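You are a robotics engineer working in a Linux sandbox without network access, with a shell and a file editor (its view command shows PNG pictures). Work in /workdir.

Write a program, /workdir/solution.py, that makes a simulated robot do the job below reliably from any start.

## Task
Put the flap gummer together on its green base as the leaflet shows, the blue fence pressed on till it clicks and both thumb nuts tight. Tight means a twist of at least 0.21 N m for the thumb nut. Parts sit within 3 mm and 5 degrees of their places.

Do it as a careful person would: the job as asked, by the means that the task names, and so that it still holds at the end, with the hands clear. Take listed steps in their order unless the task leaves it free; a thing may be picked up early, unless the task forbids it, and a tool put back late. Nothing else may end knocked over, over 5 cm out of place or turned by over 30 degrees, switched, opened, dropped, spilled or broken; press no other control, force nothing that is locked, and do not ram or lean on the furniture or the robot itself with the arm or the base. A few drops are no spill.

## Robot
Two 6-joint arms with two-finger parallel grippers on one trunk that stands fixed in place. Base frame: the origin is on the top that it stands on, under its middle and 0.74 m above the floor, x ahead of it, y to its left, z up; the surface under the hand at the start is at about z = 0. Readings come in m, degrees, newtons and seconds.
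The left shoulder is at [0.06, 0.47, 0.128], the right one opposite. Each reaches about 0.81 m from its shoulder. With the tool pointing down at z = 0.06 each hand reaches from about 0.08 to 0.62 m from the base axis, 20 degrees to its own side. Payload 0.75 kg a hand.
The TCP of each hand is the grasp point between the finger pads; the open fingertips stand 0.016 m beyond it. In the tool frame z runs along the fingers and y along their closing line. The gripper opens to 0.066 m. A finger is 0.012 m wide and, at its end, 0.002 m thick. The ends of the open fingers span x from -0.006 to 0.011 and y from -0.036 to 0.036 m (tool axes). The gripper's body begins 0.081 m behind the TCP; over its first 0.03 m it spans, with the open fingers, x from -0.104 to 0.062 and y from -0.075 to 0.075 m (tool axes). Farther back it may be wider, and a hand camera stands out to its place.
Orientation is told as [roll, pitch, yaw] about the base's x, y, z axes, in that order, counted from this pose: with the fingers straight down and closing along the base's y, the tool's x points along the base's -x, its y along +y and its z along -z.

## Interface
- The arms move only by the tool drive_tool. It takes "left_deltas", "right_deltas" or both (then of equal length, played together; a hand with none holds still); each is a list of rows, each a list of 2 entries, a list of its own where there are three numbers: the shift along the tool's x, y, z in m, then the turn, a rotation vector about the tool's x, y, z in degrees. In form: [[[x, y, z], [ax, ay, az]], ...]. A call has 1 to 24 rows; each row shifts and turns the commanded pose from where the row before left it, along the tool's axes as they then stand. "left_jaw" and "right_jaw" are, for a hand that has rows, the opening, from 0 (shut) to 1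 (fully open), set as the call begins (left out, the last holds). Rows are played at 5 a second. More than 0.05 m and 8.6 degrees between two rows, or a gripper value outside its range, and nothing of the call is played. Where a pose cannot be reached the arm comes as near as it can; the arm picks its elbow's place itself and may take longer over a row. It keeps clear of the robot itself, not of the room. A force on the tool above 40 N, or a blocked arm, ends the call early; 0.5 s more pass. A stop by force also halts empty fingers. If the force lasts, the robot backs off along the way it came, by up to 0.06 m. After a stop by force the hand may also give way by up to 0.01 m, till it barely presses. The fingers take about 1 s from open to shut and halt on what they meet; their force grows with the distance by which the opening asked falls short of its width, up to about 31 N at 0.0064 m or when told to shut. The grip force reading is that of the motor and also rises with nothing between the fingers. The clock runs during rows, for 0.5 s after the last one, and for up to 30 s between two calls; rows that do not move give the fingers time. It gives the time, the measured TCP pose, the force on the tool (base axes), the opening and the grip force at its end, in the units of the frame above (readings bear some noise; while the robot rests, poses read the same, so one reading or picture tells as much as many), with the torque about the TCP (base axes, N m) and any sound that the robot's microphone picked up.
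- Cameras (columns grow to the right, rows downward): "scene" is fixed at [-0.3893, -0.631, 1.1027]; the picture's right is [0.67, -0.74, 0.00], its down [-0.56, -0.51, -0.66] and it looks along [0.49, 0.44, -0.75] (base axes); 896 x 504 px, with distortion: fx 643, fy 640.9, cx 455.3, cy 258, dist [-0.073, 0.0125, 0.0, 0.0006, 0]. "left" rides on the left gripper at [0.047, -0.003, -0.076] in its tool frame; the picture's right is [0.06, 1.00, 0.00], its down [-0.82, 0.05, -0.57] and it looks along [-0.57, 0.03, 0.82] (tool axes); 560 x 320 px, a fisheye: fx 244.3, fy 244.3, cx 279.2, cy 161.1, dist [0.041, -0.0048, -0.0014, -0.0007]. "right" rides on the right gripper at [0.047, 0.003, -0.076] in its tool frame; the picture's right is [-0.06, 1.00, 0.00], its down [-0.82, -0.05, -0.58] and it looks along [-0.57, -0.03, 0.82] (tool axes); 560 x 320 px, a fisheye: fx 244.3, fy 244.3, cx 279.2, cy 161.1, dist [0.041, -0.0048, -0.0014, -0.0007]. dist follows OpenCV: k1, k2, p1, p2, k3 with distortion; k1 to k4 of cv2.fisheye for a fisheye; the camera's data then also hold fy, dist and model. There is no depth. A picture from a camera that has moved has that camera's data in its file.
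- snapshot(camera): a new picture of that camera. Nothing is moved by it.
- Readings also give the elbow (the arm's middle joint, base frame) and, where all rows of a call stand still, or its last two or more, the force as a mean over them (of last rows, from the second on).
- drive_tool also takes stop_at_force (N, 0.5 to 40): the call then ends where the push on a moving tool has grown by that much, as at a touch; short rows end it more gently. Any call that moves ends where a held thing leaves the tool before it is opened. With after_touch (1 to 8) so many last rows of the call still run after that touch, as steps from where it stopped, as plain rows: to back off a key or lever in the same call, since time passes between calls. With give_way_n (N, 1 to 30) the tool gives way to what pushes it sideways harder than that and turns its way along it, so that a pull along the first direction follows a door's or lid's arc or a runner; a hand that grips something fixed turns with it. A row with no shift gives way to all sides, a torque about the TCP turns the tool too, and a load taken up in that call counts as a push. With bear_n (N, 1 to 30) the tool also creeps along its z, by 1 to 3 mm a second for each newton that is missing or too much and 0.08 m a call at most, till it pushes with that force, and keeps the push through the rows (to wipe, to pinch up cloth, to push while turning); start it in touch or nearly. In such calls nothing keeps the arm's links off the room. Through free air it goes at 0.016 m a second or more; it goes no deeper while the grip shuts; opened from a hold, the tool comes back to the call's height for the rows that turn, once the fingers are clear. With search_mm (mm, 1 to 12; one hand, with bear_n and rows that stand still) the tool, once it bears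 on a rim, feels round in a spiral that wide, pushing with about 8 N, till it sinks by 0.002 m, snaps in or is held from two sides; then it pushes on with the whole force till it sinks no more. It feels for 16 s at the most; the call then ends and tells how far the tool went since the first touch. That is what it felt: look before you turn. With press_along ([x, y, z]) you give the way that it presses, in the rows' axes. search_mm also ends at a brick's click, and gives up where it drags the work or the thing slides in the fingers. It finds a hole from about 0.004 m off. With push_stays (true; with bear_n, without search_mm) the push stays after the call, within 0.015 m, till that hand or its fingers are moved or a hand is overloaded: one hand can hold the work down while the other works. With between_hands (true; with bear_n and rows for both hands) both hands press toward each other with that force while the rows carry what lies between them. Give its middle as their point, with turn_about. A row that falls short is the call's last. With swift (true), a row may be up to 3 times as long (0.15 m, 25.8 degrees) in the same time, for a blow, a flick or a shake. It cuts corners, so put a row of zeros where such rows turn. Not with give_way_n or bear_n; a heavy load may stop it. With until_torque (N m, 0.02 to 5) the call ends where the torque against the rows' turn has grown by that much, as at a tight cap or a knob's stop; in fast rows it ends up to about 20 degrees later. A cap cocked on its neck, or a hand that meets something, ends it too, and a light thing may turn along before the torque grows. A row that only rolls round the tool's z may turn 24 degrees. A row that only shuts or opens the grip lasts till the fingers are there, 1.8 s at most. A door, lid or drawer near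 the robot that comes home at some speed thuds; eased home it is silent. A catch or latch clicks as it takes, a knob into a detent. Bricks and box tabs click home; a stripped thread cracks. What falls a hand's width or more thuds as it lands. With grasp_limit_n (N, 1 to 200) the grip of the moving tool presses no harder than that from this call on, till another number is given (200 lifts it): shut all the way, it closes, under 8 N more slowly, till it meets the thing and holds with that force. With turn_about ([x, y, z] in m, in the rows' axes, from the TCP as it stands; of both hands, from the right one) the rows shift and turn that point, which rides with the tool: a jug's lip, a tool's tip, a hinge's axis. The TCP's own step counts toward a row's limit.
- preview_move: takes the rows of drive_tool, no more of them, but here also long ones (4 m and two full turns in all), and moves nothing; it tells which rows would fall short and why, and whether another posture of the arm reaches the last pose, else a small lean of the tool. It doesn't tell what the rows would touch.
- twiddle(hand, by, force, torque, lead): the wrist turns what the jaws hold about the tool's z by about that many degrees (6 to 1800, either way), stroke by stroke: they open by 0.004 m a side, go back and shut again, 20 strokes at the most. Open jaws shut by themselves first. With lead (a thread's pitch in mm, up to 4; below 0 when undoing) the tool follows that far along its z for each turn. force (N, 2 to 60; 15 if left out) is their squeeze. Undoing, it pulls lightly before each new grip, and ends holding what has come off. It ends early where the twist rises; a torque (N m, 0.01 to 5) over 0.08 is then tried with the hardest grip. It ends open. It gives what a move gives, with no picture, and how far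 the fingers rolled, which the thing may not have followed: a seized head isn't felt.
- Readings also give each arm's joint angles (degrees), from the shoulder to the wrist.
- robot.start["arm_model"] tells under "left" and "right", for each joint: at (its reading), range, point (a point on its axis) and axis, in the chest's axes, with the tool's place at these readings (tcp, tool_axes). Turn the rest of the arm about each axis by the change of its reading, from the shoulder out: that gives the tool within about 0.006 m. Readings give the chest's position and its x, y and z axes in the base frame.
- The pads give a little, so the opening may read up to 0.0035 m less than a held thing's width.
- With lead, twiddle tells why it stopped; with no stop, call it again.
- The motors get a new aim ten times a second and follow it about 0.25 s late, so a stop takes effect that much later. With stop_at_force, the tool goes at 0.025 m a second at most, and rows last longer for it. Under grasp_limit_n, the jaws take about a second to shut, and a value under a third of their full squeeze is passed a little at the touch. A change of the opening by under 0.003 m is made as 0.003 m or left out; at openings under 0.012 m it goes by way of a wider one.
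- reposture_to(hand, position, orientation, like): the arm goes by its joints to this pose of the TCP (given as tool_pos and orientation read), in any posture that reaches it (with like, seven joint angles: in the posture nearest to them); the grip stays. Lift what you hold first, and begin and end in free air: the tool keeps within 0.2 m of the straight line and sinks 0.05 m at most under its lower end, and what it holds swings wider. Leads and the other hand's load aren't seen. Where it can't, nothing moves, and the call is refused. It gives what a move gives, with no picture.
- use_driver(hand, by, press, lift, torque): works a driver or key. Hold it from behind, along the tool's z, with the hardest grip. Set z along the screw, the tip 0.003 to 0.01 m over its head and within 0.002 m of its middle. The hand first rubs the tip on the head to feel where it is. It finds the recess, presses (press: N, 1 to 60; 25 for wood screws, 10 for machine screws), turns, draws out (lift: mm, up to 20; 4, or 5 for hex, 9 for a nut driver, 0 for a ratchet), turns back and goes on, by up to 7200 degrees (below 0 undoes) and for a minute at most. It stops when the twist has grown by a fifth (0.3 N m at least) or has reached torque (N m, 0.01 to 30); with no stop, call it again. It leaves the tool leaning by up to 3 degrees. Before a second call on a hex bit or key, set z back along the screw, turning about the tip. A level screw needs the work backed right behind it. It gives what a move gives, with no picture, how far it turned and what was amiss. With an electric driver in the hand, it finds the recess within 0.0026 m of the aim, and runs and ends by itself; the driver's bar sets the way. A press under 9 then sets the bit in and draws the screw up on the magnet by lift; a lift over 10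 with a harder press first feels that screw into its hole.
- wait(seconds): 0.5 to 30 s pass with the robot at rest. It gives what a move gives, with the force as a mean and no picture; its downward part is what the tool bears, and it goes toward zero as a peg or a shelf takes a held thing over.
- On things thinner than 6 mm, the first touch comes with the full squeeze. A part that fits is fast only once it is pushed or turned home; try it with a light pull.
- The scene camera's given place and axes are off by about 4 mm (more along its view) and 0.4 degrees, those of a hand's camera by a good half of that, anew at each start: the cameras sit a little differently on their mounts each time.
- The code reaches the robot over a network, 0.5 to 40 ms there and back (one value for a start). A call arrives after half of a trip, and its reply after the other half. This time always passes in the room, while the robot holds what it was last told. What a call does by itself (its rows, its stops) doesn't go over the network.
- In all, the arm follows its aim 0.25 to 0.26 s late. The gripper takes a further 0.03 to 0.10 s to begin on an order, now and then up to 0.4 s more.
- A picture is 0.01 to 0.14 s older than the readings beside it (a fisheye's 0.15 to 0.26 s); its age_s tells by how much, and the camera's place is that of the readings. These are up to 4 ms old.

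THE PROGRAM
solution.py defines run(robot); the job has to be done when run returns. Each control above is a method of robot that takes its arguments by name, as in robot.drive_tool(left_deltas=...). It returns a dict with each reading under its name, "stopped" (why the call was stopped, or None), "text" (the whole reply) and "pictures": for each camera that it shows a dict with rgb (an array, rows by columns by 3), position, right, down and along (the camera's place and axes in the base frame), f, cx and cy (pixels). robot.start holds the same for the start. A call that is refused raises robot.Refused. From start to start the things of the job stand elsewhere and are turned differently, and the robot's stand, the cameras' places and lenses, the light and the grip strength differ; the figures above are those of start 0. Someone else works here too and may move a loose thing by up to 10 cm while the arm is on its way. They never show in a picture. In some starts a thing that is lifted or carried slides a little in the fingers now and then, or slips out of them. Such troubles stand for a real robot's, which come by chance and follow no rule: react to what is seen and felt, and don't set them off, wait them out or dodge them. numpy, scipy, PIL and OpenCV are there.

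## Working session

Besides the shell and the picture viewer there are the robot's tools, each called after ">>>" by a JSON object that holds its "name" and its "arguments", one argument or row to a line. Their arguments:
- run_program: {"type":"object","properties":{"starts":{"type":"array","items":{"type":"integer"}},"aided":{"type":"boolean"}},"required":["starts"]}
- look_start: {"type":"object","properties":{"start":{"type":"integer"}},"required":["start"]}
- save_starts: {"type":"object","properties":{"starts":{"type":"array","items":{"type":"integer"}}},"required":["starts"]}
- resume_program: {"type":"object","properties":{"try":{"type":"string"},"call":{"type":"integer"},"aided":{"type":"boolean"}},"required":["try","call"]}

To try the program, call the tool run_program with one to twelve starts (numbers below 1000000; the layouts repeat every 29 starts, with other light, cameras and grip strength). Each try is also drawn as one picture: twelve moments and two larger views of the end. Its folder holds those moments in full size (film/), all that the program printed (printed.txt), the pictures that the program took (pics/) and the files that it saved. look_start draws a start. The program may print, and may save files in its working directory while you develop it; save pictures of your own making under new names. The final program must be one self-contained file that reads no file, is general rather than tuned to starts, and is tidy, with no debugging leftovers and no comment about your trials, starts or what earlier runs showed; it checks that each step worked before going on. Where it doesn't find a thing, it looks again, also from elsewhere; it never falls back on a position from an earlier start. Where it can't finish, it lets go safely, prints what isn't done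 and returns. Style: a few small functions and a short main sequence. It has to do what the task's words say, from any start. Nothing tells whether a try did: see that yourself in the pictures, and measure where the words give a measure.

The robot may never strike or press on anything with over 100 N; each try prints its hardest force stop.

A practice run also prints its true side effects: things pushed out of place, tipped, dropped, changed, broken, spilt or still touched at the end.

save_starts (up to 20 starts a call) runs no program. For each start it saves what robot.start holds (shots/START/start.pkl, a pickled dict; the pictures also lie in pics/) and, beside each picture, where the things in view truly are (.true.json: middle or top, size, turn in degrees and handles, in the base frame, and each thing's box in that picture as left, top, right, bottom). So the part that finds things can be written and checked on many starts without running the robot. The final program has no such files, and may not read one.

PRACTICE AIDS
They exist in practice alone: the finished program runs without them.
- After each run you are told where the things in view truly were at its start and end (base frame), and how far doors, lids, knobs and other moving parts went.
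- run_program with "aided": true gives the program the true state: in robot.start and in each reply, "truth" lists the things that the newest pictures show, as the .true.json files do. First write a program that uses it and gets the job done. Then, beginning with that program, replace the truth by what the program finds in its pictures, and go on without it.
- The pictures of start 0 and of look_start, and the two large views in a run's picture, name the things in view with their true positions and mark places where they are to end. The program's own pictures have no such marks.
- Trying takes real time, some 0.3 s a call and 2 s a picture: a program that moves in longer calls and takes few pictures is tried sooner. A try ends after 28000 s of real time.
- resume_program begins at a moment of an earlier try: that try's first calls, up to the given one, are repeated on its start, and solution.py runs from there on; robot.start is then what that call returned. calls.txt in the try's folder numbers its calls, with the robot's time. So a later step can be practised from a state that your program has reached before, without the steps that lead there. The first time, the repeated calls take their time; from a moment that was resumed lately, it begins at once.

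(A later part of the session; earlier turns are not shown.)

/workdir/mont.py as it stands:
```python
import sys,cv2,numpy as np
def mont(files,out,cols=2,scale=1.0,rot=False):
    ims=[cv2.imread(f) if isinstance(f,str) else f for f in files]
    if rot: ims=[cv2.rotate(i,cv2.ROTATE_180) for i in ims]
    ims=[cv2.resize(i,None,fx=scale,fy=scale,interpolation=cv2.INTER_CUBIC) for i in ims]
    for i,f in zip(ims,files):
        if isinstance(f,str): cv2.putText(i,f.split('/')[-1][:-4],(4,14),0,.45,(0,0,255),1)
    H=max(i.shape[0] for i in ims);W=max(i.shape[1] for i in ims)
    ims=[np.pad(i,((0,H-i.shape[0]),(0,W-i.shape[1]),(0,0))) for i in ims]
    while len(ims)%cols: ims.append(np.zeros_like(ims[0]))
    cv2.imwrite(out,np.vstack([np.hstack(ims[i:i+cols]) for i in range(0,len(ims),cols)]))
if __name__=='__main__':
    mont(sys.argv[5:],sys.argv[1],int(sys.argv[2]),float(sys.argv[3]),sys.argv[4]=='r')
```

```bash
cd /workdir && cat src/d_arm.py
```

```text
# ---------------------------------------------------------------- arms

LIMITS = np.array([[-150, -40, 20, -80, 15, -168], [150, 79, 160, 80, 123, 168]]) * DEG
SLACK = np.array([0.3, 0.6, 0.5, 0.25, 0.25, 0.25]) * DEG
DROOP = np.array([0.0, -0.3, 0.1, 0.0, 0.0, 0.0]) * DEG


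def hand_balls(width):
    """Balls that fill the hand, with some room to spare round its body: rows of x, y, z and radius."""
    balls = [(x, y, -84, 19) for x in (-7, 7) for y in np.linspace(-63, 63, 8)]
    balls += [(x, y, -101, 18) for x in (-68, -83, -98) for y in (-11, 11)]
    balls += [(52, 0, -82, 15), (40, 0, -98, 22), (-5, 0, -114, 42), (-85, 0, -122, 36), *((0, 0, z, 42) for z in (-150, -185, -220))]
    for z in (14.5, 11, 6, 0, -8, -18, -30, -43, -58):
        t = min((16 - z) / 61, 1.1)
        r = max(0.4 + 11 * t, 1.2)
        balls += [(x, s * (width / 2 / MM + 4 * t + r), z, r)
                  for x in np.linspace(r - 4 - 16 * t, 10 + 16 * t - r, 3) for s in BOTH]
    return np.array(balls) * MM


def about(axis, angles):
    """Rotation matrices about the y (1) or z (2) axis."""
    R = np.zeros(np.shape(angles) + (3, 3))
    i, j = (axis + 1) % 3, (axis + 2) % 3
    R[..., axis, axis] = 1
    R[..., i, i] = R[..., j, j] = np.cos(angles)
    R[..., j, i] = np.sin(angles)
    R[..., i, j] = -R[..., j, i]
    return R


class Linkage:
    """An arm's geometry. Its six angles: swivel, upper arm from upright, elbow, forearm roll, wrist, hand roll."""

    def __init__(self, start, side):
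        model = start['arm_model'][side]
        chain = np.array([model['point'][1], model['point'][3], model['point'][5], model['tcp']])
        self.shoulder = chain[0] + start['chest position']
        self.upper, self.fore, self.hand = norm(np.diff(chain, axis=0), axis=1)

    def joints(self, q):
        """Elbow, wrist and the forearm's axes."""
        swivel = about(2, q[..., 0])
        forearm = swivel @ about(1, q[..., 1] + q[..., 2])
        elbow = self.shoulder + self.upper * (swivel @ about(1, q[..., 1]))[..., 2]
        return elbow, elbow + self.fore * forearm[..., 2], forearm

    def forward(self, q):
        _, wrist, forearm = self.joints(q)
        T = np.tile(np.eye(4), q.shape[:-1] + (1, 1))
        T[..., :3, :3] = forearm @ about(2, q[..., 3]) @ about(1, q[..., 4]) @ about(2, q[..., 5])
        T[..., :3, 3] = wrist + self.hand * T[..., :3, 2]
        return T

    def inverse(self, T):
        """Angles for tool poses; out of reach, the elbow comes out straight."""
        x, y, z = np.moveaxis(T[..., :3, 3] - self.hand * T[..., :3, 2] - self.shoulder, -1, 0)
        a, b = self.upper, self.fore
        elbow = np.arccos(np.clip((x * x + y * y + z * z - a * a - b * b) / (2 * a * b), -1, 1))
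        upper = np.arctan2(np.hypot(x, y), z) - np.arctan2(b * np.sin(elbow), a + b * np.cos(elbow))
        swivel = np.arctan2(y, x)
        M = (about(2, swivel) @ about(1, upper + elbow)).swapaxes(-1, -2) @ T[..., :3, :3]
        return np.stack([swivel, upper, elbow, np.arctan2(M[..., 1, 2], M[..., 0, 2]),
                         np.arccos(np.clip(M[..., 2, 2], -1, 1)), np.arctan2(M[..., 2, 1], -M[..., 2, 0])], -1)

    def allows(self, q):
        return ((q > LIMITS[0]) & (q < LIMITS[1])).all(-1)

    def clearance(self, q, width, things, load=np.zeros((0, 3)), most=0.04):
        """The least gap to some things in each posture, for the arm and the points of a load in its hand."""
        tool, (elbow, wrist, _) = self.forward(q), self.joints(q)
        hand = np.vstack([hand_balls(width), np.c_[load, np.zeros(len(load))]])
        corner = self.shoulder + (about(2, q[:, 0]) @ about(1, q[:, 1] - 0.2))[..., 2] * 0.3
        links = [corner, *(elbow + (wrist - elbow) * t for t in np.linspace(0, 0.85, 6))]
        balls = np.concatenate([hand[:, :3] @ tool[:, :3, :3].swapaxes(1, 2) + tool[:, None, :3, 3], np.stack(links, 1)], 1)
        return clearance(balls, np.r_[hand[:, 3], [0.045] * len(links)], things, most)


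def camera_pose(picture):
    u, _, v = np.linalg.svd(np.array([picture['right'], picture['down'], picture['along']]).T)
    T = pose(picture['position'])
    T[:3, :3] = u @ v
    return T


class Arm(Linkage):
    """One arm. The motors' angles are in read; q and tool are what they truly stand for."""

    def __init__(self, robot, side):
        super().__init__(robot.start, side)
        self.robot, self.side = robot, side
        self.offsets, self.sightings, self.postures = np.zeros(7), [], []
        self.take(robot.start)
        self.command, self.adrift, self.part, self.held = self.read, False, None, None
        picture = robot.start['pictures'][side]
        self.nominal = self.mount = inv(self.tool) @ camera_pose(picture)
        view = View(picture, self.mount)
        fingers = fit_pose(view, [(finger_shape(self.width), np.eye(4))], spread(3, 0.12))
        self.mount = inv(fingers.pose) @ self.mount
        self.window = View(picture, self.mount, [(finger_shape(self.width), np.eye(4))])
        self.openness = np.minimum(cv2.distanceTransform(np.pad(self.window.clear, 1).astype(np.uint8), cv2.DIST_L2, 3) / 25, 1)

    def take(self, reply):
        turn = Rotation.from_euler('xyz', reply[self.side + '_orientation'], degrees=True).as_rotvec()
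        self.read = self.inverse(pose(reply[self.side + '_tool_pos'], turn) @ DOWN)
        self.width, self.reply = reply[self.side + '_width'], reply

    def error(self, q, offsets=None):
        """How far the joints are from their readings: a constant part, and a sag that grows with the reach."""
        offsets = self.offsets if offsets is None else offsets
        error = q * 0 + offsets[:6]
        error[..., 1] += offsets[6] * (np.sin(q[..., 1]) - 0.4)
        return error

    @property
    def q(self):
        return self.read + self.error(self.read)

    @property
    def tool(self):
        return self.forward(self.q)

    def play(self, path=(), hold=0, jaw=None, **options):
        """Lead the motors through these angles, a row each, then stand for some rows."""
        poses = self.forward(np.array([self.command, *path]))
        steps = [vector(inv(a) @ b) for a, b in zip(poses, poses[1:])] + [np.zeros(6)] * hold
        rows = [[d[:3].tolist(), (d[3:] / DEG).tolist()] for d in steps]
        if jaw is not None:
            options[self.side + '_jaw'] = float(min(jaw / 0.066, 1))
        for first in range(0, len(rows), 24):
            self.take(self.robot.drive_tool(**{self.side + '_deltas': rows[first:first + 24]}, **options))
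            if self.reply['stopped']:
                self.lose_command()
                raise Trouble(f'the {self.side} arm stopped: {self.reply["stopped"]}')
        self.command = path[-1] if len(path) else self.command

    def lose_command(self):
        """After a call that moved the aim by itself: guess it from the readings, as after a move down."""
        down = self.inverse(raised(self.tool, -2 * MM)) - self.q
        self.command, self.adrift = self.read + DROOP + SLACK * np.clip(down / (0.05 * DEG), -1, 1), True

    def swing(self, postures, **options):
        """Go briskly by the joints through some postures."""
        if self.adrift:
            turn = Rotation.from_matrix((self.forward(self.command) @ DOWN)[:3, :3]).as_euler('xyz', degrees=True)
            self.take(self.robot.reposture_to(hand=self.side, position=self.forward(self.command)[:3, 3].tolist(),
                                              orientation=turn.tolist(), like=self.reply[self.side + '_joint angles']))
            self.adrift = False
        path = [self.command]
        for q in postures:
            goal = q - self.error(q)
            goal = goal + DROOP + 0.7 * SLACK * np.clip((goal - path[-1]) / DEG, -1, 1)
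            line = self.forward(np.linspace(path[-1], goal, 21))
            d = vector(inv(line[:-1]) @ line[1:]) * 20
            rows = max(norm(d[:, :3], axis=1).max() / 0.042, norm(d[:, 3:], axis=1).max() / (8.2 * DEG))
            path += list(np.linspace(path[-1], goal, int(rows) + 2)[1:])
        self.play(path[1:], **options)

    def glide(self, T, pace=8 * MM, **options):
        """Go gently and straight to a pose, leading each joint by what its friction holds back."""
        d = vector(inv(self.tool) @ T)
        count = int(max(norm(d[:3]), norm(d[3:]) * 0.15) / pace) + 1
        q = self.inverse(np.array([self.tool @ step(d * k) for k in np.linspace(0, 1, count + 1)]))
        if q[:, 2].min() < 13 * DEG or abs(np.diff(q, axis=0)).max() > 1:
            raise Trouble(f'the {self.side} arm does not reach')
        way, lag = np.sign(q[-1] - q[0]), self.command - self.read - DROOP
        lead = np.where(abs(q[-1] - q[0]) > 0.08 * DEG, way * np.clip(way * lag, 0.7 * SLACK, 2 * SLACK), lag)
        self.play(q[1:] - self.error(q[1:]) + DROOP + lead, **options)

    def bear(self, force, rows, **options):
        """Press straight down, going as far as that takes it."""
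        rows = {self.side + '_deltas': [[[0, 0, 0], [0, 0, 0]]] * rows}
        self.take(self.robot.drive_tool(**rows, bear_n=force, press_along=(-self.tool[2, :3]).tolist(), **options))
        self.lose_command()

    def look(self):
        picture = self.robot.snapshot(camera=self.side)['pictures'][self.side]
        self.read = self.inverse(camera_pose(picture) @ inv(self.nominal))
        return View(picture, self.tool @ self.mount, [(finger_shape(self.width), self.tool)])

    def note(self, view, fit):
        """Keep a sighting of the base, in place of any from much the same posture."""
        slopes = vector(inv(fit.pose) @ self.forward(self.q + np.eye(6) * 1e-4) @ inv(self.tool) @ fit.pose).T / 1e-4
        noise = inv(fit.information + np.eye(6) * 100) + slopes @ slopes.T * (0.2 * DEG) ** 2 + np.eye(6) * 1e-7
        self.sightings = [s for s in self.sightings if abs(s[0] - self.read).max() > 0.1]
        self.sightings.append((self.read, inv(self.tool) @ fit.pose, inv(np.linalg.cholesky(noise))))

    def misses(self, offsets, base):
        """How badly offsets and a pose of the base explain the sightings, in standard deviations."""
        prior = offsets / np.array([1.5, 1.5, 1.5, 2.5, 2.5, 2.5, 1]) / DEG
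        if not self.sightings:
            return prior
        read, seen, weight = map(np.array, zip(*self.sightings))
        misses = np.einsum('nij,nj->ni', weight, vector(inv(self.forward(read + self.error(read, offsets)) @ seen) @ base))
        return np.r_[prior, (misses / (1 + (misses ** 2).sum(1, keepdims=True) / 30) ** 0.25).ravel()]


def calibrate(arms, base):
    """Fit both arms' joint offsets and the base's place to all sightings of the base; gives that place."""
    def misses(x):
        return np.concatenate([arm.misses(own, flat(x[0], x[1], 0, x[2])) for arm, own in zip(arms, x[3:].reshape(2, -1))])

    x = least_squares(misses, np.r_[base[:2, 3], heading(base), arms[0].offsets, arms[1].offsets], x_scale=0.01, max_nfev=10).x
    arms[0].offsets, arms[1].offsets = x[3:].reshape(2, -1)
    return flat(x[0], x[1], 0, x[2])
```

```bash
cd /workdir && cat src/e_room.py src/f_bench.py
```

```text
# ---------------------------------------------------------------- the room

def upright(height, T, pad):
    return Thing(Shape(slab(1, 1, 0, height, 'black')), T, pad)


def level_at(height):
    return Thing(Shape(slab(4000, 4000, -1000, 0, 'table')), flat(z=height))


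class Room:
    """A chart of where the table is bare, and the walls, leaflets and parts of the robot that stand on it."""

    CELL = 5 * MM

    def __init__(self, arms):
        self.cells = np.stack(np.meshgrid(np.arange(-0.15, 0.95, self.CELL), np.arange(-0.9, 1.0, self.CELL), 0), -1)[:, :, 0]
        self.sum, self.weight = np.zeros((2, *self.cells.shape[:2]))
        self.robot = [upright(20, flat(), 0.054), upright(70, flat(), 0.042), upright(500, flat(z=0.095) @ tilted(lean=-19), 0.03)]
        plate = Shape(slab(204, 90, 0, 20, 'black'), slab(90, 204, 0, 20, 'black'), slab(160, 160, 0, 20, 'black'))
        for arm in arms:
            self.robot += [Thing(plate, flat(*arm.shoulder[:2])), upright(90, flat(*arm.shoulder[:2]), 0.07)]
        self.span = abs(arms[0].shoulder[1]) + 0.105

    def chart(self, view):
        pixels = view.project(self.cells).astype(np.float32)
        distance = norm(self.cells - view.pose[:3, 3], axis=-1)
        weight = cv2.remap(view.clear, pixels, None, cv2.INTER_NEAREST) * (distance < view.range + 0.1) / distance ** 8
        self.sum += weight * cv2.remap(likeness(cv2.GaussianBlur(view.image, (0, 0), 1), 'table'), pixels, None, cv2.INTER_LINEAR)
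        self.weight += weight
        bare = cv2.morphologyEx((self.sum > 0.62 * self.weight).astype(np.uint8), cv2.MORPH_OPEN, np.ones((2, 2)))
        self.bare, self.free = bare > 0, cv2.distanceTransform(bare, cv2.DIST_L2, 5) * self.CELL
        x, y, _ = self.cells[self.free > 0.02].T
        self.corner = np.array([max(x.max(), 0.6), max(y.max(), self.span - 0.02)]) + 0.02
        walls = Shape(box(0, 1000, -3000, 1000, -1000, 2000, 'table'), box(-3000, 1000, 0, 1000, -1000, 2000, 'table'))
        self.things = [*self.robot, Thing(walls, flat(*self.corner)), *self.leaflets()]

    def leaflets(self):
        """Leaflets lean back toward the wall from a long straight edge with bare table before it and at its ends."""
        layer = cv2.GaussianBlur(np.where(self.weight > 0, self.bare - 0.5, 0), (0, 0), 1.5)
        probes = [(layer, x, y, weight / 27) for y in np.linspace(-0.19, 0.19, 9)
                  for x, weight in ((-0.01, 1), (0.01, -1), (0.06, -0.5), (0.12, -0.5))]
        probes += [(layer, 0.015, s * y, weight / 9) for s in BOTH for y, weight in ((0.222, 1), (0.198, -1))]
        best, turn = match_probes(probes, np.arange(-10, 10.1) * DEG, self.CELL)
        best *= abs(self.corner[0] - 0.22 - self.cells[..., 0]) < 0.11
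        peaks = (best >= cv2.dilate(best, np.ones((81, 41)))) & (best > 0.4)
        sheet = Shape(box(0, 100, -212, 212, 0, 305, 'white'))
        return [Thing(sheet, flat(*at, yaw) @ tilted(lean=26)) for at, yaw in zip(self.cells[peaks], turn[peaks])]

    def room_at(self, points):
        """How far these points are from anything but bare table."""
        j, i, _ = np.moveaxis(((points - self.cells[0, 0]) / self.CELL).round().astype(int), -1, 0)
        return self.free[np.clip(i, 0, self.free.shape[0] - 1), np.clip(j, 0, self.free.shape[1] - 1)]


# ---------------------------------------------------------------- the bench

LEVERS = np.array([0.45, 0.45, 0.3, 0.2, 0.2, 0.14])


class Part(Thing):
    def __init__(self, kind, T):
        super().__init__(kind.shape, T)
        self.kind, self.seat = kind, None

    @property
    def middle(self):
        return self.pose[:3, 3]


class Bench:
    """The arms, and all that is known of what lies around them."""

    def __init__(self, robot):
        self.robot, self.random = robot, np.random.default_rng(0)
        self.arms = [Arm(robot, side) for side in ('left', 'right')]
        self.room, self.base, self.parts, self.headroom, self.busy = Room(self.arms), None, [], 0.16, None
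        picture = robot.start['pictures']['scene']
        self.scene = View(picture, camera_pose(picture))
        self.room.chart(self.scene)

    def loose(self, kind=None):
        return [part for part in self.parts if not part.seat and kind in (None, part.kind)]

    def built(self):
        """The base and what sits on it, as shapes and poses."""
        return [(BASE.shape, self.base), *((part.shape, self.base @ part.seat.pose) for part in self.parts if part.seat)]

    def lying(self, but=None):
        held = [arm.part for arm in self.arms]
        return [part for part in self.loose() if part is not but and part not in held]

    def bodies(self, near, but=None):
        """Shapes and poses that may hide what lies at a point."""
        bodies = self.built() + [(part.shape, part.pose) for part in self.lying(but)]
        return [(shape, T) for shape, T in bodies if norm(T[:2, 3] - near[:2]) < 0.13 + norm(shape.high[:2])]

    def obstacles(self, but=None, floor=-4 * MM):
        built = [] if self.base is None else [Thing(*body) for body in self.built()]
        return [level_at(floor), *self.room.things, *built, *self.lying(but)]

    def route(self, arm, goal, width):
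        """Postures that lead to a goal by a short way that keeps well clear of everything."""
        things, load = self.obstacles(floor=self.headroom), apply(arm.held, arm.part.shape.dots) if arm.part else np.zeros((0, 3))
        ways = arm.forward(arm.q + self.random.uniform(-0.6, 1.6, (150, 1)).clip(0, 1) * (goal - arm.q))
        ways[:, :2, 3] += (arm.shoulder[:2] - ways[:, :2, 3]) * self.random.uniform(-0.1, 0.3, (150, 1))
        ways[:, 2, 3] += self.random.uniform(0.02, 0.18, 150)
        nodes = arm.inverse(ways)
        nodes = nodes[arm.allows(nodes)]
        nodes = np.vstack([arm.q, goal, nodes[arm.clearance(nodes, width, things, load) > 0.025][:30]])
        length = norm((nodes[:, None] - nodes) * LEVERS, axis=-1) + 1e-3
        cost, gaps = length + 0.05, {}
        while True:
            before, path = dijkstra(cost, indices=1, return_predecessors=True)[1], [0]
            while path[-1] != 1:
                path.append(before[path[-1]])
            legs = list(zip(path, path[1:]))
            if all(leg in gaps for leg in legs):
                break
            for i, j in set(legs) - set(gaps):
                gap = arm.clearance(np.linspace(nodes[i], nodes[j], int(length[i, j] / 0.015) + 3), width, things, load)
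                gaps[i, j] = gaps[j, i] = gap
                cost[i, j] = cost[j, i] = cost[i, j] + length[i, j] * 20 * np.mean((np.maximum(0.03 - gap, 0) / 0.02) ** 3)
        gap = np.concatenate([gaps[leg] for leg in legs])
        if gap.min() < min(0, gap[0] - 5 * MM):
            raise Trouble(f'no clear way for the {arm.side} arm')
        return nodes[path[1:]]

    def travel(self, arm, goal, jaw=None):
        """Take an arm to a posture, with the other one out of the way."""
        self.park(self.arms[arm is self.arms[0]])
        arm.swing(self.route(arm, goal, max(arm.width, jaw or 0)), jaw=jaw, hold=1)

    def park(self, arm):
        if abs(arm.tool[1, 3]) < 0.37 or arm.tool[2, 3] < 0.2:
            goal = arm.inverse(flat(0.33, 0.87 * arm.shoulder[1], 0.25) @ DOWN)
            arm.swing(self.route(arm, np.r_[goal[:5], np.clip(arm.q[5], -1, 1)], arm.width))

    def outlooks(self, arm):
        """Postures high over the table with the hand pointing down."""
        swivels = np.sign(arm.shoulder[1]) * np.arange(-90, 16, 15) * DEG
        tools = [flat(*arm.shoulder[:2], 0.23, swivel) @ flat(reach, yaw=roll * DEG) @ DOWN
                 for swivel in swivels for reach in (0.26, 0.34, 0.42) for roll in range(-160, 161, 40)]
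        q = arm.inverse(np.array(tools))
        q = q[arm.allows(q)]
        return q[arm.clearance(q, 0.066, self.obstacles()) > 0.03]

    def look_over(self, points, wanted, arms=None):
        """Look from a new posture that shows much of some points. Gives the arm, its view and how well each shows."""
        choices = []
        for arm in arms or self.arms:
            q = self.outlooks(arm)
            local = (points - arm.forward(q)[:, None, :3, 3]) @ arm.forward(q)[:, :3, :3]
            pixels = arm.window.project(local).astype(np.float32)
            shown = cv2.remap(arm.openness, pixels, None, cv2.INTER_NEAREST)
            shown *= np.minimum(0.37 / norm(local - arm.mount[:3, 3], axis=-1), 1) ** 5
            gain = shown @ wanted / (1 + 0.5 * norm((q - arm.q) * LEVERS, axis=1))
            for earlier in arm.postures:
                gain *= 1 - 0.8 * np.exp(-(norm((q - earlier) * LEVERS, axis=1) / 0.15) ** 2)
            best = gain.argmax()
            choices.append((gain[best] * (1.0 if arm is self.busy else 0.7), arm, q[best], shown[best]))
        _, arm, q, shown = max(choices, key=lambda choice: choice[0])
        self.busy, arm.postures = arm, [*arm.postures[-15:], q]
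        self.travel(arm, q, jaw=0.066)
        return arm, arm.look(), shown

    def patch(self, middle, reach):
        """Points on the table within reach of a point and of an arm."""
        cells = self.room.cells[::7, ::7].reshape(-1, 3)
        reached = np.any([norm(cells[:, :2] - arm.shoulder[:2], axis=1) < 0.66 for arm in self.arms], axis=0)
        cells = cells[reached & (norm(cells[:, :2] - middle[:2], axis=1) < reach) & (cells[:, 0] > -0.05)]
        return cells[clearance(cells[:, None], 0, self.room.things) > 0]


# ---------------------------------------------------------------- finding things

def fit_base(bench, view, T, slide, turn, around=()):
    """Fit the base, with what is built on it, near the pose T."""
    bodies = [(BASE.shape, T), *((part.shape, T @ part.seat.pose) for part in bench.parts if part.seat)]
    fit = fit_pose(view, bodies, spread(slide, turn), around, coarse=False)
    for _ in range(2):
        if fit.share < 0.75:
            again = fit_pose(view, [(shape, fit.pose @ inv(T) @ at) for shape, at in bodies], spread(slide, turn), around)
            fit = max(fit, again, key=lambda fit: fit.share)
    return fit


def find_base(bench):
    """Find the base, and from several views of it learn how far each arm's joints are from their readings."""
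    guesses = spot(bench.scene, BASE, np.array([0.3, 0.0]), 0.4)
    aim = guesses[0][1] if guesses else None
    for arm in bench.arms:
        for _ in range(12):
            points = bench.patch(np.array([0.3, 0.0]), 0.3) if aim is None else apply(aim, BASE.shape.dots[::10])
            _, view, _ = bench.look_over(points, np.ones(len(points)), [arm])
            for _, T in spot(view, BASE, points.mean(0), 0.3, 1):
                fit = fit_base(bench, view, T, 9, 2.5)
                fit = fit_pose(view, [(BASE.shape, fit.pose)], spread(4, 1), coarse=False)
                if fit.share > 0.6 and fit.count > 150:
                    arm.note(view, fit)
                    aim = bench.base = calibrate(bench.arms, fit.pose)
            if len(arm.sightings) >= 4:
                break
        else:
            raise Trouble(f'the {arm.side} hand does not see the green base')


def level(kind, T):
    """The pose T without the tilt that a part at rest cannot have."""
    return flat(*T[:3, 3], heading(T)) @ pose(turn=(0, -np.arcsin(T[2, 0]) * kind.rolls, 0))


def recognise(bench, view, kind, T, but=None):
    """Fit a part that was spotted at T; the fit's quality is 0 unless it is convincing."""
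    ways = (0, np.pi) if len(kind.turns) == 1 else (0,)
    around = bench.bodies(T[:3, 3], but)
    if kind.rolls:
        fit = fit_part(view, kind, T, around, 4, 14, 7, ways)
        fit = fit_part(view, kind, level(kind, fit.pose), around, 2, 6, 4)
    else:
        fit = fit_part(view, kind, T, around, 4 + 4 * (kind is REST), 3, 0.7, ways)
    fit.quality = fit.share * fit.colour ** 0.5 * min(fit.count / 60, 1) ** 0.5 * (fit.share > 0.62 and fit.colour > 0.25)
    return fit


def claimed(bench, kind, T):
    """Whether a known part of the same colour lies at this place."""
    alike = [Thing(part.shape, bench.base @ part.seat.pose) if part.seat else part
             for part in bench.parts if part.kind.colour == kind.colour]
    return clearance(T[None, None, :3, 3] + UP * (kind.face[2] / 2 - kind.rise), 0, alike)[0] < 6 * MM


def missing(bench, kind):
    return kind.count - sum(part.kind is kind for part in bench.parts)


def gather(bench, views, kinds, middle, reach):
    """Add the parts of these kinds that show best in some views, as far as any are missing."""
    for kind in kinds:
        rollers = [(part.shape, part.pose) for part in bench.lying() if part.kind.rolls]
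        spots = [(score, view, T) for view in views if missing(bench, kind)
                 for score, T in spot(view, kind, middle, reach, covers=rollers)]
        spots = [found for found in sorted(spots, key=lambda found: -found[0]) if not claimed(bench, kind, found[2])]
        fits, tried = [], []
        for score, view, T in spots:
            if sum(norm(T[:2, 3] - at) < 0.02 for at in tried) < 3 and len(tried) < 6 + 4 * missing(bench, kind):
                tried.append(T[:2, 3])
                fit = recognise(bench, view, kind, T)
                fits.append((fit.quality * score, level(kind, fit.pose)))
        for quality, T in sorted(fits, key=lambda fit: -fit[0]):
            if quality > 0.2 and missing(bench, kind) and not claimed(bench, kind, T):
                bench.parts.append(Part(kind, T))


def survey(bench):
    """Look over all the table around the base, chart it and find the parts."""
    views, middle = [], bench.base[:3, 3]
    points = bench.patch(middle, 0.58)
    unseen = np.ones(len(points))
    while unseen.mean() > 0.05 and len(views) < 24:
        _, view, shown = bench.look_over(points, unseen)
        unseen *= 1 - 0.9 * shown
        views.append(view)
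        bench.room.chart(view)
        unseen *= clearance(points[:, None], 0, bench.room.things) > 0
    gather(bench, views, KINDS, middle, 0.6)
    bench.headroom = 0.035


def search(bench, kind, near, reaches=(0.13, 0.3, 0.6)):
    """Look for a missing part, in ever wider circles round a point. Gives whether it was found."""
    count = missing(bench, kind)
    for reach in reaches:
        points = bench.patch(near, reach)
        unseen = np.ones(len(points))
        for _ in range(3 + int(40 * reach ** 2)):
            _, view, shown = bench.look_over(points, unseen)
            unseen *= 1 - 0.7 * shown
            gather(bench, [view], [kind], near, reach + 0.05)
            if missing(bench, kind) < count:
                return True
    return False
```

```bash
cd /workdir && cat src/g_plan.py; cat spy.py dev.py; cat x2.py x3.py
```

```text
# ---------------------------------------------------------------- planning

LIFT = 0.06


def ease(arm, kind, tools, rise, opening, things):
    """How easily the arm holds each of some poses and goes straight up from it: 0 at best, -inf if it cannot."""
    heights = np.linspace(0, rise, int(rise / 0.035) + 2)
    q = arm.inverse(np.stack([raised(tools, height) for height in heights], -3))
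    able = arm.allows(q).all(-1) & (np.ptp(q[..., 5], axis=-1) < 1)
    q = q[able]
    gap = arm.clearance(q.reshape(-1, 6), opening, things, most=5 * MM).reshape(len(q), len(heights)).min(1)
    stretch = np.maximum(45 - q[..., 2].min(1) / DEG, 0) / 12 + np.maximum(abs(q[:, 0, 5]) / DEG - 150, 0) / 15
    score = np.full(able.shape, -np.inf)
    score[able] = np.where(gap > 0, -(3.5 - gap / MM * 0.7) ** 2 - stretch ** 2, -np.inf)
    return score


def picking(arm, kind, poses, things, grips=slice(None)):
    """Ease of picking a part up from each pose, with each turn of its symmetry and each grip."""
    tools = poses[:, None, None] @ kind.turns[:, None] @ kind.grips[grips]
    return ease(arm, kind, tools, LIFT, kind.opening, things)


def putting(arm, kind, poses, rise, things, grips=slice(None)):
    """Ease of putting a part down at each pose with each grip."""
    return ease(arm, kind, poses[:, None] @ kind.grips[grips], rise, kind.width + 8 * MM, things)


class Move:
    """Which arm carries a part, by which turn and grip, and to where: a seat, or else a pose on the table."""

    def __init__(self, score, arm=None, part=None, turn=None, grip=None, goal=None, seat=None):
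        self.score, self.arm, self.part, self.turn, self.grip, self.goal, self.seat = score, arm, part, turn, grip, goal, seat


NO_MOVE = Move(-np.inf)


def free_spots(bench, kind, things):
    """Poses at which a part can lie on bare table, and how roomy each is."""
    cells = bench.patch(bench.base[:3, 3], 0.5)
    cells = cells[bench.room.room_at(cells) > 0.02]
    at = bench.random.choice(cells, 1200) + bench.random.uniform(-0.018, 0.018, (1200, 3)) * [1, 1, 0]
    poses = np.array([flat(x, y, kind.rise, bench.random.uniform(-np.pi, np.pi)) for x, y, _ in at])
    dots = kind.shape.dots[::2] @ poses[:, :3, :3].swapaxes(1, 2) + poses[:, None, :3, 3]
    gap = np.minimum(bench.room.room_at(dots).min(1), clearance(dots, 0, things[1:]) - 5 * MM)
    return poses[gap > 0.01], -((0.03 - gap[gap > 0.01].clip(max=0.03)) / 0.012) ** 2


def plan(bench, part, seat, things, direct=True):
    """The best next move of a part toward its seat: straight there, or by way of a free spot on the table."""
    kind, moves, first, last = part.kind, [NO_MOVE], {}, {}
    seats = bench.base @ seat.pose @ (kind.turns if kind is NUT else kind.turns[:1])
    for arm in bench.arms:
        picks, puts = picking(arm, kind, part.pose[None], things)[0], putting(arm, kind, seats, seat.hover, things)
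        puts = puts + np.where((kind is NUT) & (kind.merit < 0), -np.inf, 0)
        first[arm], last[arm] = picks, puts.max(0) + kind.merit
        grip = (picks.max(0) + last[arm]).argmax()
        moves += direct * [Move(picks[:, grip].max() + last[arm][grip], arm, part, kind.turns[picks[:, grip].argmax()],
                                kind.grips[grip], seats[puts[:, grip].argmax()], seat)]
    best = max(moves, key=lambda move: move.score)
    if best.score > max(scores.max() for scores in last.values()) - 5:
        return best
    spots, onward = free_spots(bench, kind, things)
    ahead = [np.full(len(spots), -100)]
    for arm, scores in last.items():
        grips = np.argsort(-scores)[:3 if kind is not NUT else 1]
        if scores.max() > -np.inf:
            ahead.append((picking(arm, kind, spots, [things[0], *bench.room.things], grips).max(1) + scores[grips]).max(1))
    onward = onward + np.max(ahead, axis=0)
    for arm, picks in first.items():
        scores = picks.max(0) + kind.merit
        grips = np.argsort(-scores)[:4]
        if scores.max() > -np.inf:
            totals = putting(arm, kind, spots, LIFT, things, grips) + scores[grips] + onward[:, None]
            totals -= 3 + 2 * norm(spots[:, :2, 3] - bench.base[:2, 3], axis=1)[:, None]
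            at, grip = np.unravel_index(totals.argmax(), totals.shape)
            moves.append(Move(totals.max(), arm, part, kind.turns[picks[:, grips[grip]].argmax()], kind.grips[grips[grip]], spots[at]))
    return max(moves, key=lambda move: move.score)


def lying_on(bench, thing):
    """The loose parts that lie on a thing, or over it."""
    length, width, _ = (thing.shape.high - thing.shape.low) / MM
    middle = (thing.shape.high + thing.shape.low) / 2 * [1, 1, 0]
    above = Thing(Shape(slab(length, width, 0, 150, 'white')), thing.pose @ pose(middle))
    return [part for part in bench.lying(thing) if part.kind is not REST and part.middle[2] > thing.pose[2, 3] + 5 * MM
            and clearance(apply(part.pose, part.shape.dots)[None], 2 * MM, [above])[0] < 0]


def set_aside(bench, part):
    """The best move that takes a part out of the way, or else what lies on it."""
    part = [*lying_on(bench, part), part][0]
    return plan(bench, part, next(seat for seat in LEAFLET if seat.kind is part.kind), bench.obstacles(part), direct=False)


def next_move(bench, seat):
    """What to carry next so as to fill a seat: a part for it, or one that is in the way."""
    for part in lying_on(bench, Thing(BASE.shape, bench.base)):
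        return set_aside(bench, part)
    best = max((plan(bench, part, seat, bench.obstacles(part)) for part in bench.lying() if part.kind is seat.kind),
               key=lambda move: move.score)
    part = best.part or bench.loose(seat.kind)[0]
    for other in lying_on(bench, part):
        return set_aside(bench, other)
    if best.score < -15:
        for other in sorted(bench.lying(part), key=lambda other: norm(other.middle - part.middle))[:3]:
            things = [thing for thing in bench.obstacles(part) if thing is not other]
            if other.kind is not REST and plan(bench, part, seat, things).score > best.score + 5:
                return max(set_aside(bench, other), best, key=lambda move: move.score + 100 * (move.part is other))
    return best

# ---- development only: logs every call
import pickle as _pickle, time as _time, traceback as _tb
class Spy:
    def __init__(s, robot):
        s.robot, s.start, s.Refused, s.log = robot, robot.start, robot.Refused, []
    def __getattr__(s, name):
        def call(**kw):
            try:
                r = getattr(s.robot, name)(**kw)
            except s.Refused as e:
                s.log.append((name, kw, 'refused: %s' % e)); print('REFUSED', name, e); raise
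            s.log.append((name, kw, r))
            return r
        return call
_run = run
def run(robot):
    global SPY
    SPY = Spy(robot)
    try:
        _run(SPY)
    except Exception:
        print(_tb.format_exc())
    finally:
        print('cpu', round(_time.process_time()), 'calls', len(SPY.log))
        _pickle.dump((robot.start, SPY.log), open('log.pkl', 'wb'))
"""development helpers"""
import sys,pickle,cv2,numpy as np,glob,json,time
sys.path.insert(0,'/workdir')
from mont import mont
np.set_printoptions(precision=3,suppress=True,linewidth=170)
G={}
for f in sorted(glob.glob('/workdir/src/[a-y]_*.py')):
    exec(compile(open(f).read(),f,'exec'),G)
globals().update({k:v for k,v in G.items() if not k.startswith('__')})
def draw(v,items,k=3,crop=None,around=(),im=None,rot=True):
    im=cv2.resize((200*v.image[...,::-1].clip(0,1.35)**.7).astype(np.uint8),None,fx=k,fy=k,interpolation=cv2.INTER_CUBIC)
    uv=Edges(v,items,around,gap=2,most=3000).pixels if items else []
    for p in (np.array(uv)+.5)*k-.5: cv2.circle(im,tuple((p*16).round().astype(int)),12 if k>1.5 else 6,(0,0,255),-1,cv2.LINE_AA,4)
    if crop is not None and len(uv):
        lo=(np.maximum(uv.min(0)-crop,0)*k).astype(int); hi=((uv.max(0)+crop)*k).astype(int); im=im[lo[1]:hi[1],lo[0]:hi[0]]
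    return cv2.rotate(im,cv2.ROTATE_180) if rot else im
def tool(r,h):
    T=np.eye(4);T[:3,:3]=Rotation.from_euler('xyz',r[h+'_orientation'],degrees=True).as_matrix();T[:3,3]=r[h+'_tool_pos'];return T@DOWN
def campose(p):
    u,_,v=np.linalg.svd(np.array([p['right'],p['down'],p['along']]).T); T=np.eye(4); T[:3,:3]=u@v; T[:3,3]=p['position']; return T
SV=[0,1,6,12,18,19,20,24,25,13,15,22]
def survey(s): return [l for l in pickle.load(open(f'/workdir/runs/008_start{s}/log.pkl','rb')) if 'pic' in l]
def start(s): return pickle.load(open(f'/workdir/shots/{s%29}/start.pkl','rb'))
class Fake:
    def __init__(s,st): s.start=st
    def snapshot(s,camera): return {'pictures':{camera:s.pic}}
def replay(arm,l):
    arm.take(l['r']); arm.robot.pic=l['pic']; return arm.look()
KN={k.name:k for k in KINDS}
def true_pose(t):
    k=KN[t['name']]; yaw=t['yaw']*DEG+(np.pi/2 if t['size'][0]<t['size'][1] else 0)
    c=np.array(t['centre']); T=flat(*c,yaw)
    return T@pose(-(k.shape.low+k.shape.high)/2)
def truths(L):
    out={}
    for l in L:
        for t in l['truth'] or []: out[(t['name'],round(t['centre'][0],2),round(t['centre'][1],2))]=t
    return list(out.values())
def calibrated(s):
    base,off=pickle.load(open('/workdir/cal8.pkl','rb'))[s]; rb=Fake(start(s)); arms={h:Arm(rb,h) for h in('left','right')}
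    for a,o in zip(arms.values(),off): a.offsets=o[:len(a.offsets)]
    return base,arms
def load(run):
    d=glob.glob(f'/workdir/runs/{run}*')[0]; return pickle.load(open(d+'/log.pkl','rb'))
def shots(run,offsets=None):
    """list of (arm side, view, tool, width, call number, truth) for every snapshot of a run"""
    st,log=load(run); rb=Fake(st); arms={h:Arm(rb,h) for h in('left','right')}; out=[]
    if offsets is not None:
        for a,o in zip(arms.values(),offsets): a.offsets=o
    for n,(name,kw,r) in enumerate(log):
        if name=='snapshot' and kw['camera'] in arms:
            a=arms[kw['camera']]; rb.pic=r['pictures'][a.side]; v=a.look(); v.tool,v.side,v.width,v.n,v.truth=a.tool,a.side,a.width,n+1,r.get('truth'); out.append(v)
        elif isinstance(r,dict) and 'left_width' in r:
            for a in arms.values(): a.take(r)
    return out
def errors(parts,truth,shift=np.zeros(3)):
    out=[]; tr=[t for t in truth if t['name'] in KN]
    for p in parts:
        c=apply(p.pose,(p.shape.low+p.shape.high)/2)
        ts=[t for t in tr if t['name']==p.kind.name]
        if not ts: out.append(f'{p.kind.name}: no truth'); continue
        t=min(ts,key=lambda t:norm(c-t['centre'])); d=(c-t['centre'])/MM
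        a=((heading(p.pose)-heading(true_pose(t)))/DEG+90)%180-90
        if norm(d[:2])>10 or abs(d[2])>6 or (abs(a)>4 and p.kind is not NUT): out.append(f'{p.kind.name}: {d.round()} {a:.0f}')
    return out

SLACK = np.array([0.27, 0.55, 0.45, 0.25, 0.25, 0.25]) * DEG
def between(a, b, count):
    d = vector(inv(a) @ b)
    return np.array([a @ step(d * k) for k in np.linspace(0, 1, count + 1)])
def play(self, path, hold=0, jaw=None, **options):
    poses = self.forward(np.array([self.command, *path]))
    steps = np.vstack([vector(inv(poses[:-1]) @ poses[1:]) if len(path) else np.zeros((0,6)), np.zeros((hold, 6))])
    rows = [[s[:3].tolist(), (s[3:] / DEG).tolist()] for s in steps]
    if jaw is not None:
        options[self.side + '_jaw'] = float(jaw / 0.066)
    for i in range(0, len(rows), 24):
        self.take(self.robot.drive_tool(**{self.side + '_deltas': rows[i:i + 24]}, **options))
    if len(path): self.command = path[-1]
    if self.reply['stopped']: print('stopped', self.reply['stopped'])
def swing(self, T, **options):
    q = self.inverse(T); goal = q - self.error(q)
    for n in range(1, 200):
        path = np.linspace(self.command, goal, n + 1); P = self.forward(path); V = vector(inv(P[:-1]) @ P[1:])
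        if norm(V[:, :3], axis=1).max() < .04 and norm(V[:, 3:], axis=1).max() < 8 * DEG: break
    self.play(path[1:], **options)
def glide(self, T, row=8 * MM, **options):
    d = vector(inv(self.tool) @ T)
    n = int(max(norm(d[:3]) / row, norm(d[3:]) * 0.15 / row)) + 1
    q = self.inverse(between(self.tool, T, n))
    way, lag = np.sign(q[-1] - q[0]), self.command - self.read
    lead = np.where(abs(q[-1] - q[0]) > 0.08 * DEG, way * np.maximum(way * lag, 0.7 * SLACK), lag)
    self.play(q[1:] - self.error(q[1:]) + lead, **options)
    m = self.tool[:3, 3] - T[:3, 3]
    print('   glide', n, 'miss', (m / MM).round(1), (vector(inv(T) @ self.tool)[3:] / DEG).round(2), 'lag', ((self.command - self.read) / DEG).round(2), 'F', self.reply[self.side + '_contact_force'])
def raw(self, rows, **options):
    r = self.robot.drive_tool(**{self.side + '_deltas': rows}, **options); self.take(r)
    print('RAW', options, '\n     ', ' | '.join(l for l in r['text'].split('\n') if not l.startswith(('chest', 'left_' if self.side == 'right' else 'right_')) and 'elbow' not in l and 'joint' not in l))
Arm.play, Arm.swing, Arm.glide, Arm.raw = play, swing, glide, raw
np.set_printoptions(suppress=True, linewidth=200)
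def show(name, T): 
    v = vector(T); print(name, (v[:3] / MM).round(1), (v[3:] / DEG).round(2))
def up(T, h): return flat(z=h) @ T
ZERO = [[0, 0, 0], [0, 0, 0]]

def run(robot):
    L, R = Arm(robot, 'left'), Arm(robot, 'right')
    L.command, R.command = L.read, R.read
    L.offsets = np.array([-0.6, 0.1, 0.3, 1.8, 0.7, -3., 0.3]) * DEG; R.offsets = np.array([1.2, 0.2, -0.1, -2.9, 0.3, 2.3, 0.1]) * DEG
    base = flat(.309, -.001)
    L.swing(flat(.34, .4, .26) @ DOWN)
    a = R
    placed = []
    for part, seat, G in ((flat(.33, -.198, 0, 156 * DEG - np.pi), flat(0, -.072, .012), flat(.014, 0, .0365 + .016 - .010) @ DOWN),
                          (flat(.193, -.211, 0, 14 * DEG), flat(0, .072, .012), flat(.010, 0, .0365 + .016 - .014) @ DOWN)):
        a.swing(up(part @ G, .16), jaw=.04)
        a.swing(up(part @ G, .07), hold=1)
        for h in (.035, .015):
            f = fit_part(a.look(), BLOCK, part); show('part %.2f' % f.share, inv(part) @ f.pose); part = f.pose
            a.glide(up(part @ G, h), hold=1)
        f = fit_part(a.look(), BLOCK, part); show('part %.2f' % f.share, inv(part) @ f.pose); part = f.pose
        a.glide(part @ G, row=4 * MM)
        a.play([], hold=5, jaw=0); print('width', a.width, a.reply[a.side + '_grasp_force'])
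        held = inv(a.tool) @ part
        a.glide(up(a.tool, .05), row=.015, hold=1)
        v = a.look(); f = fit_pose(v, [(BLOCK.shape, a.tool @ held)], spread(2, 2)); show('held %.2f' % f.share, G @ inv(a.tool) @ f.pose); held = inv(a.tool) @ f.pose
        a.swing(up(a.tool, .11))
        top = .127 - seat[2, 3]
        a.swing(up(base @ seat @ inv(held), top + .04), hold=1)
        for h in (.025, .012, .005, .003):
            v = a.look()
            f = fit_pose(v, [(BLOCK.shape, a.tool @ held)], spread(1, 1), coarse=False); show('held %.2f' % f.share, G @ inv(a.tool) @ f.pose); held = inv(a.tool) @ f.pose
            f = fit_pose(v, [(BASE.shape, base)], spread(4, 1), [(BLOCK.shape, a.tool @ held)], coarse=h > .02); show('base %.2f' % f.share, inv(base) @ f.pose); base = f.pose
            show('  part in seat', inv(base @ seat) @ a.tool @ held)
            a.glide(up(base @ seat @ inv(held), top + h), row=4 * MM, hold=1)
        v = a.look(); show('  part in seat', inv(base @ seat) @ a.tool @ held)
        a.raw([ZERO] * 8, bear_n=6, search_mm=4)
        show('  part in seat', inv(base @ seat) @ a.tool @ held)
        print(robot.preview_move(**{a.side + '_deltas': [ZERO]}))
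        a.play([], hold=1); v = a.look()
        f = fit_pose(v, [(BLOCK.shape, a.tool @ held)], spread(1, 1), coarse=False); show('held %.2f' % f.share, G @ inv(a.tool) @ f.pose); held = inv(a.tool) @ f.pose
        for k in range(2):
            a.raw([ZERO] * 24, bear_n=6)
            show('  part in seat', inv(base @ seat) @ a.tool @ held)
        v = a.look()
        a.raw([ZERO] * 4, right_jaw=.5)
        a.command = a.read
        a.glide(up(a.tool, .03), hold=1)
        a.glide(up(a.tool, .11), row=.02, hold=1); v = a.look()
```

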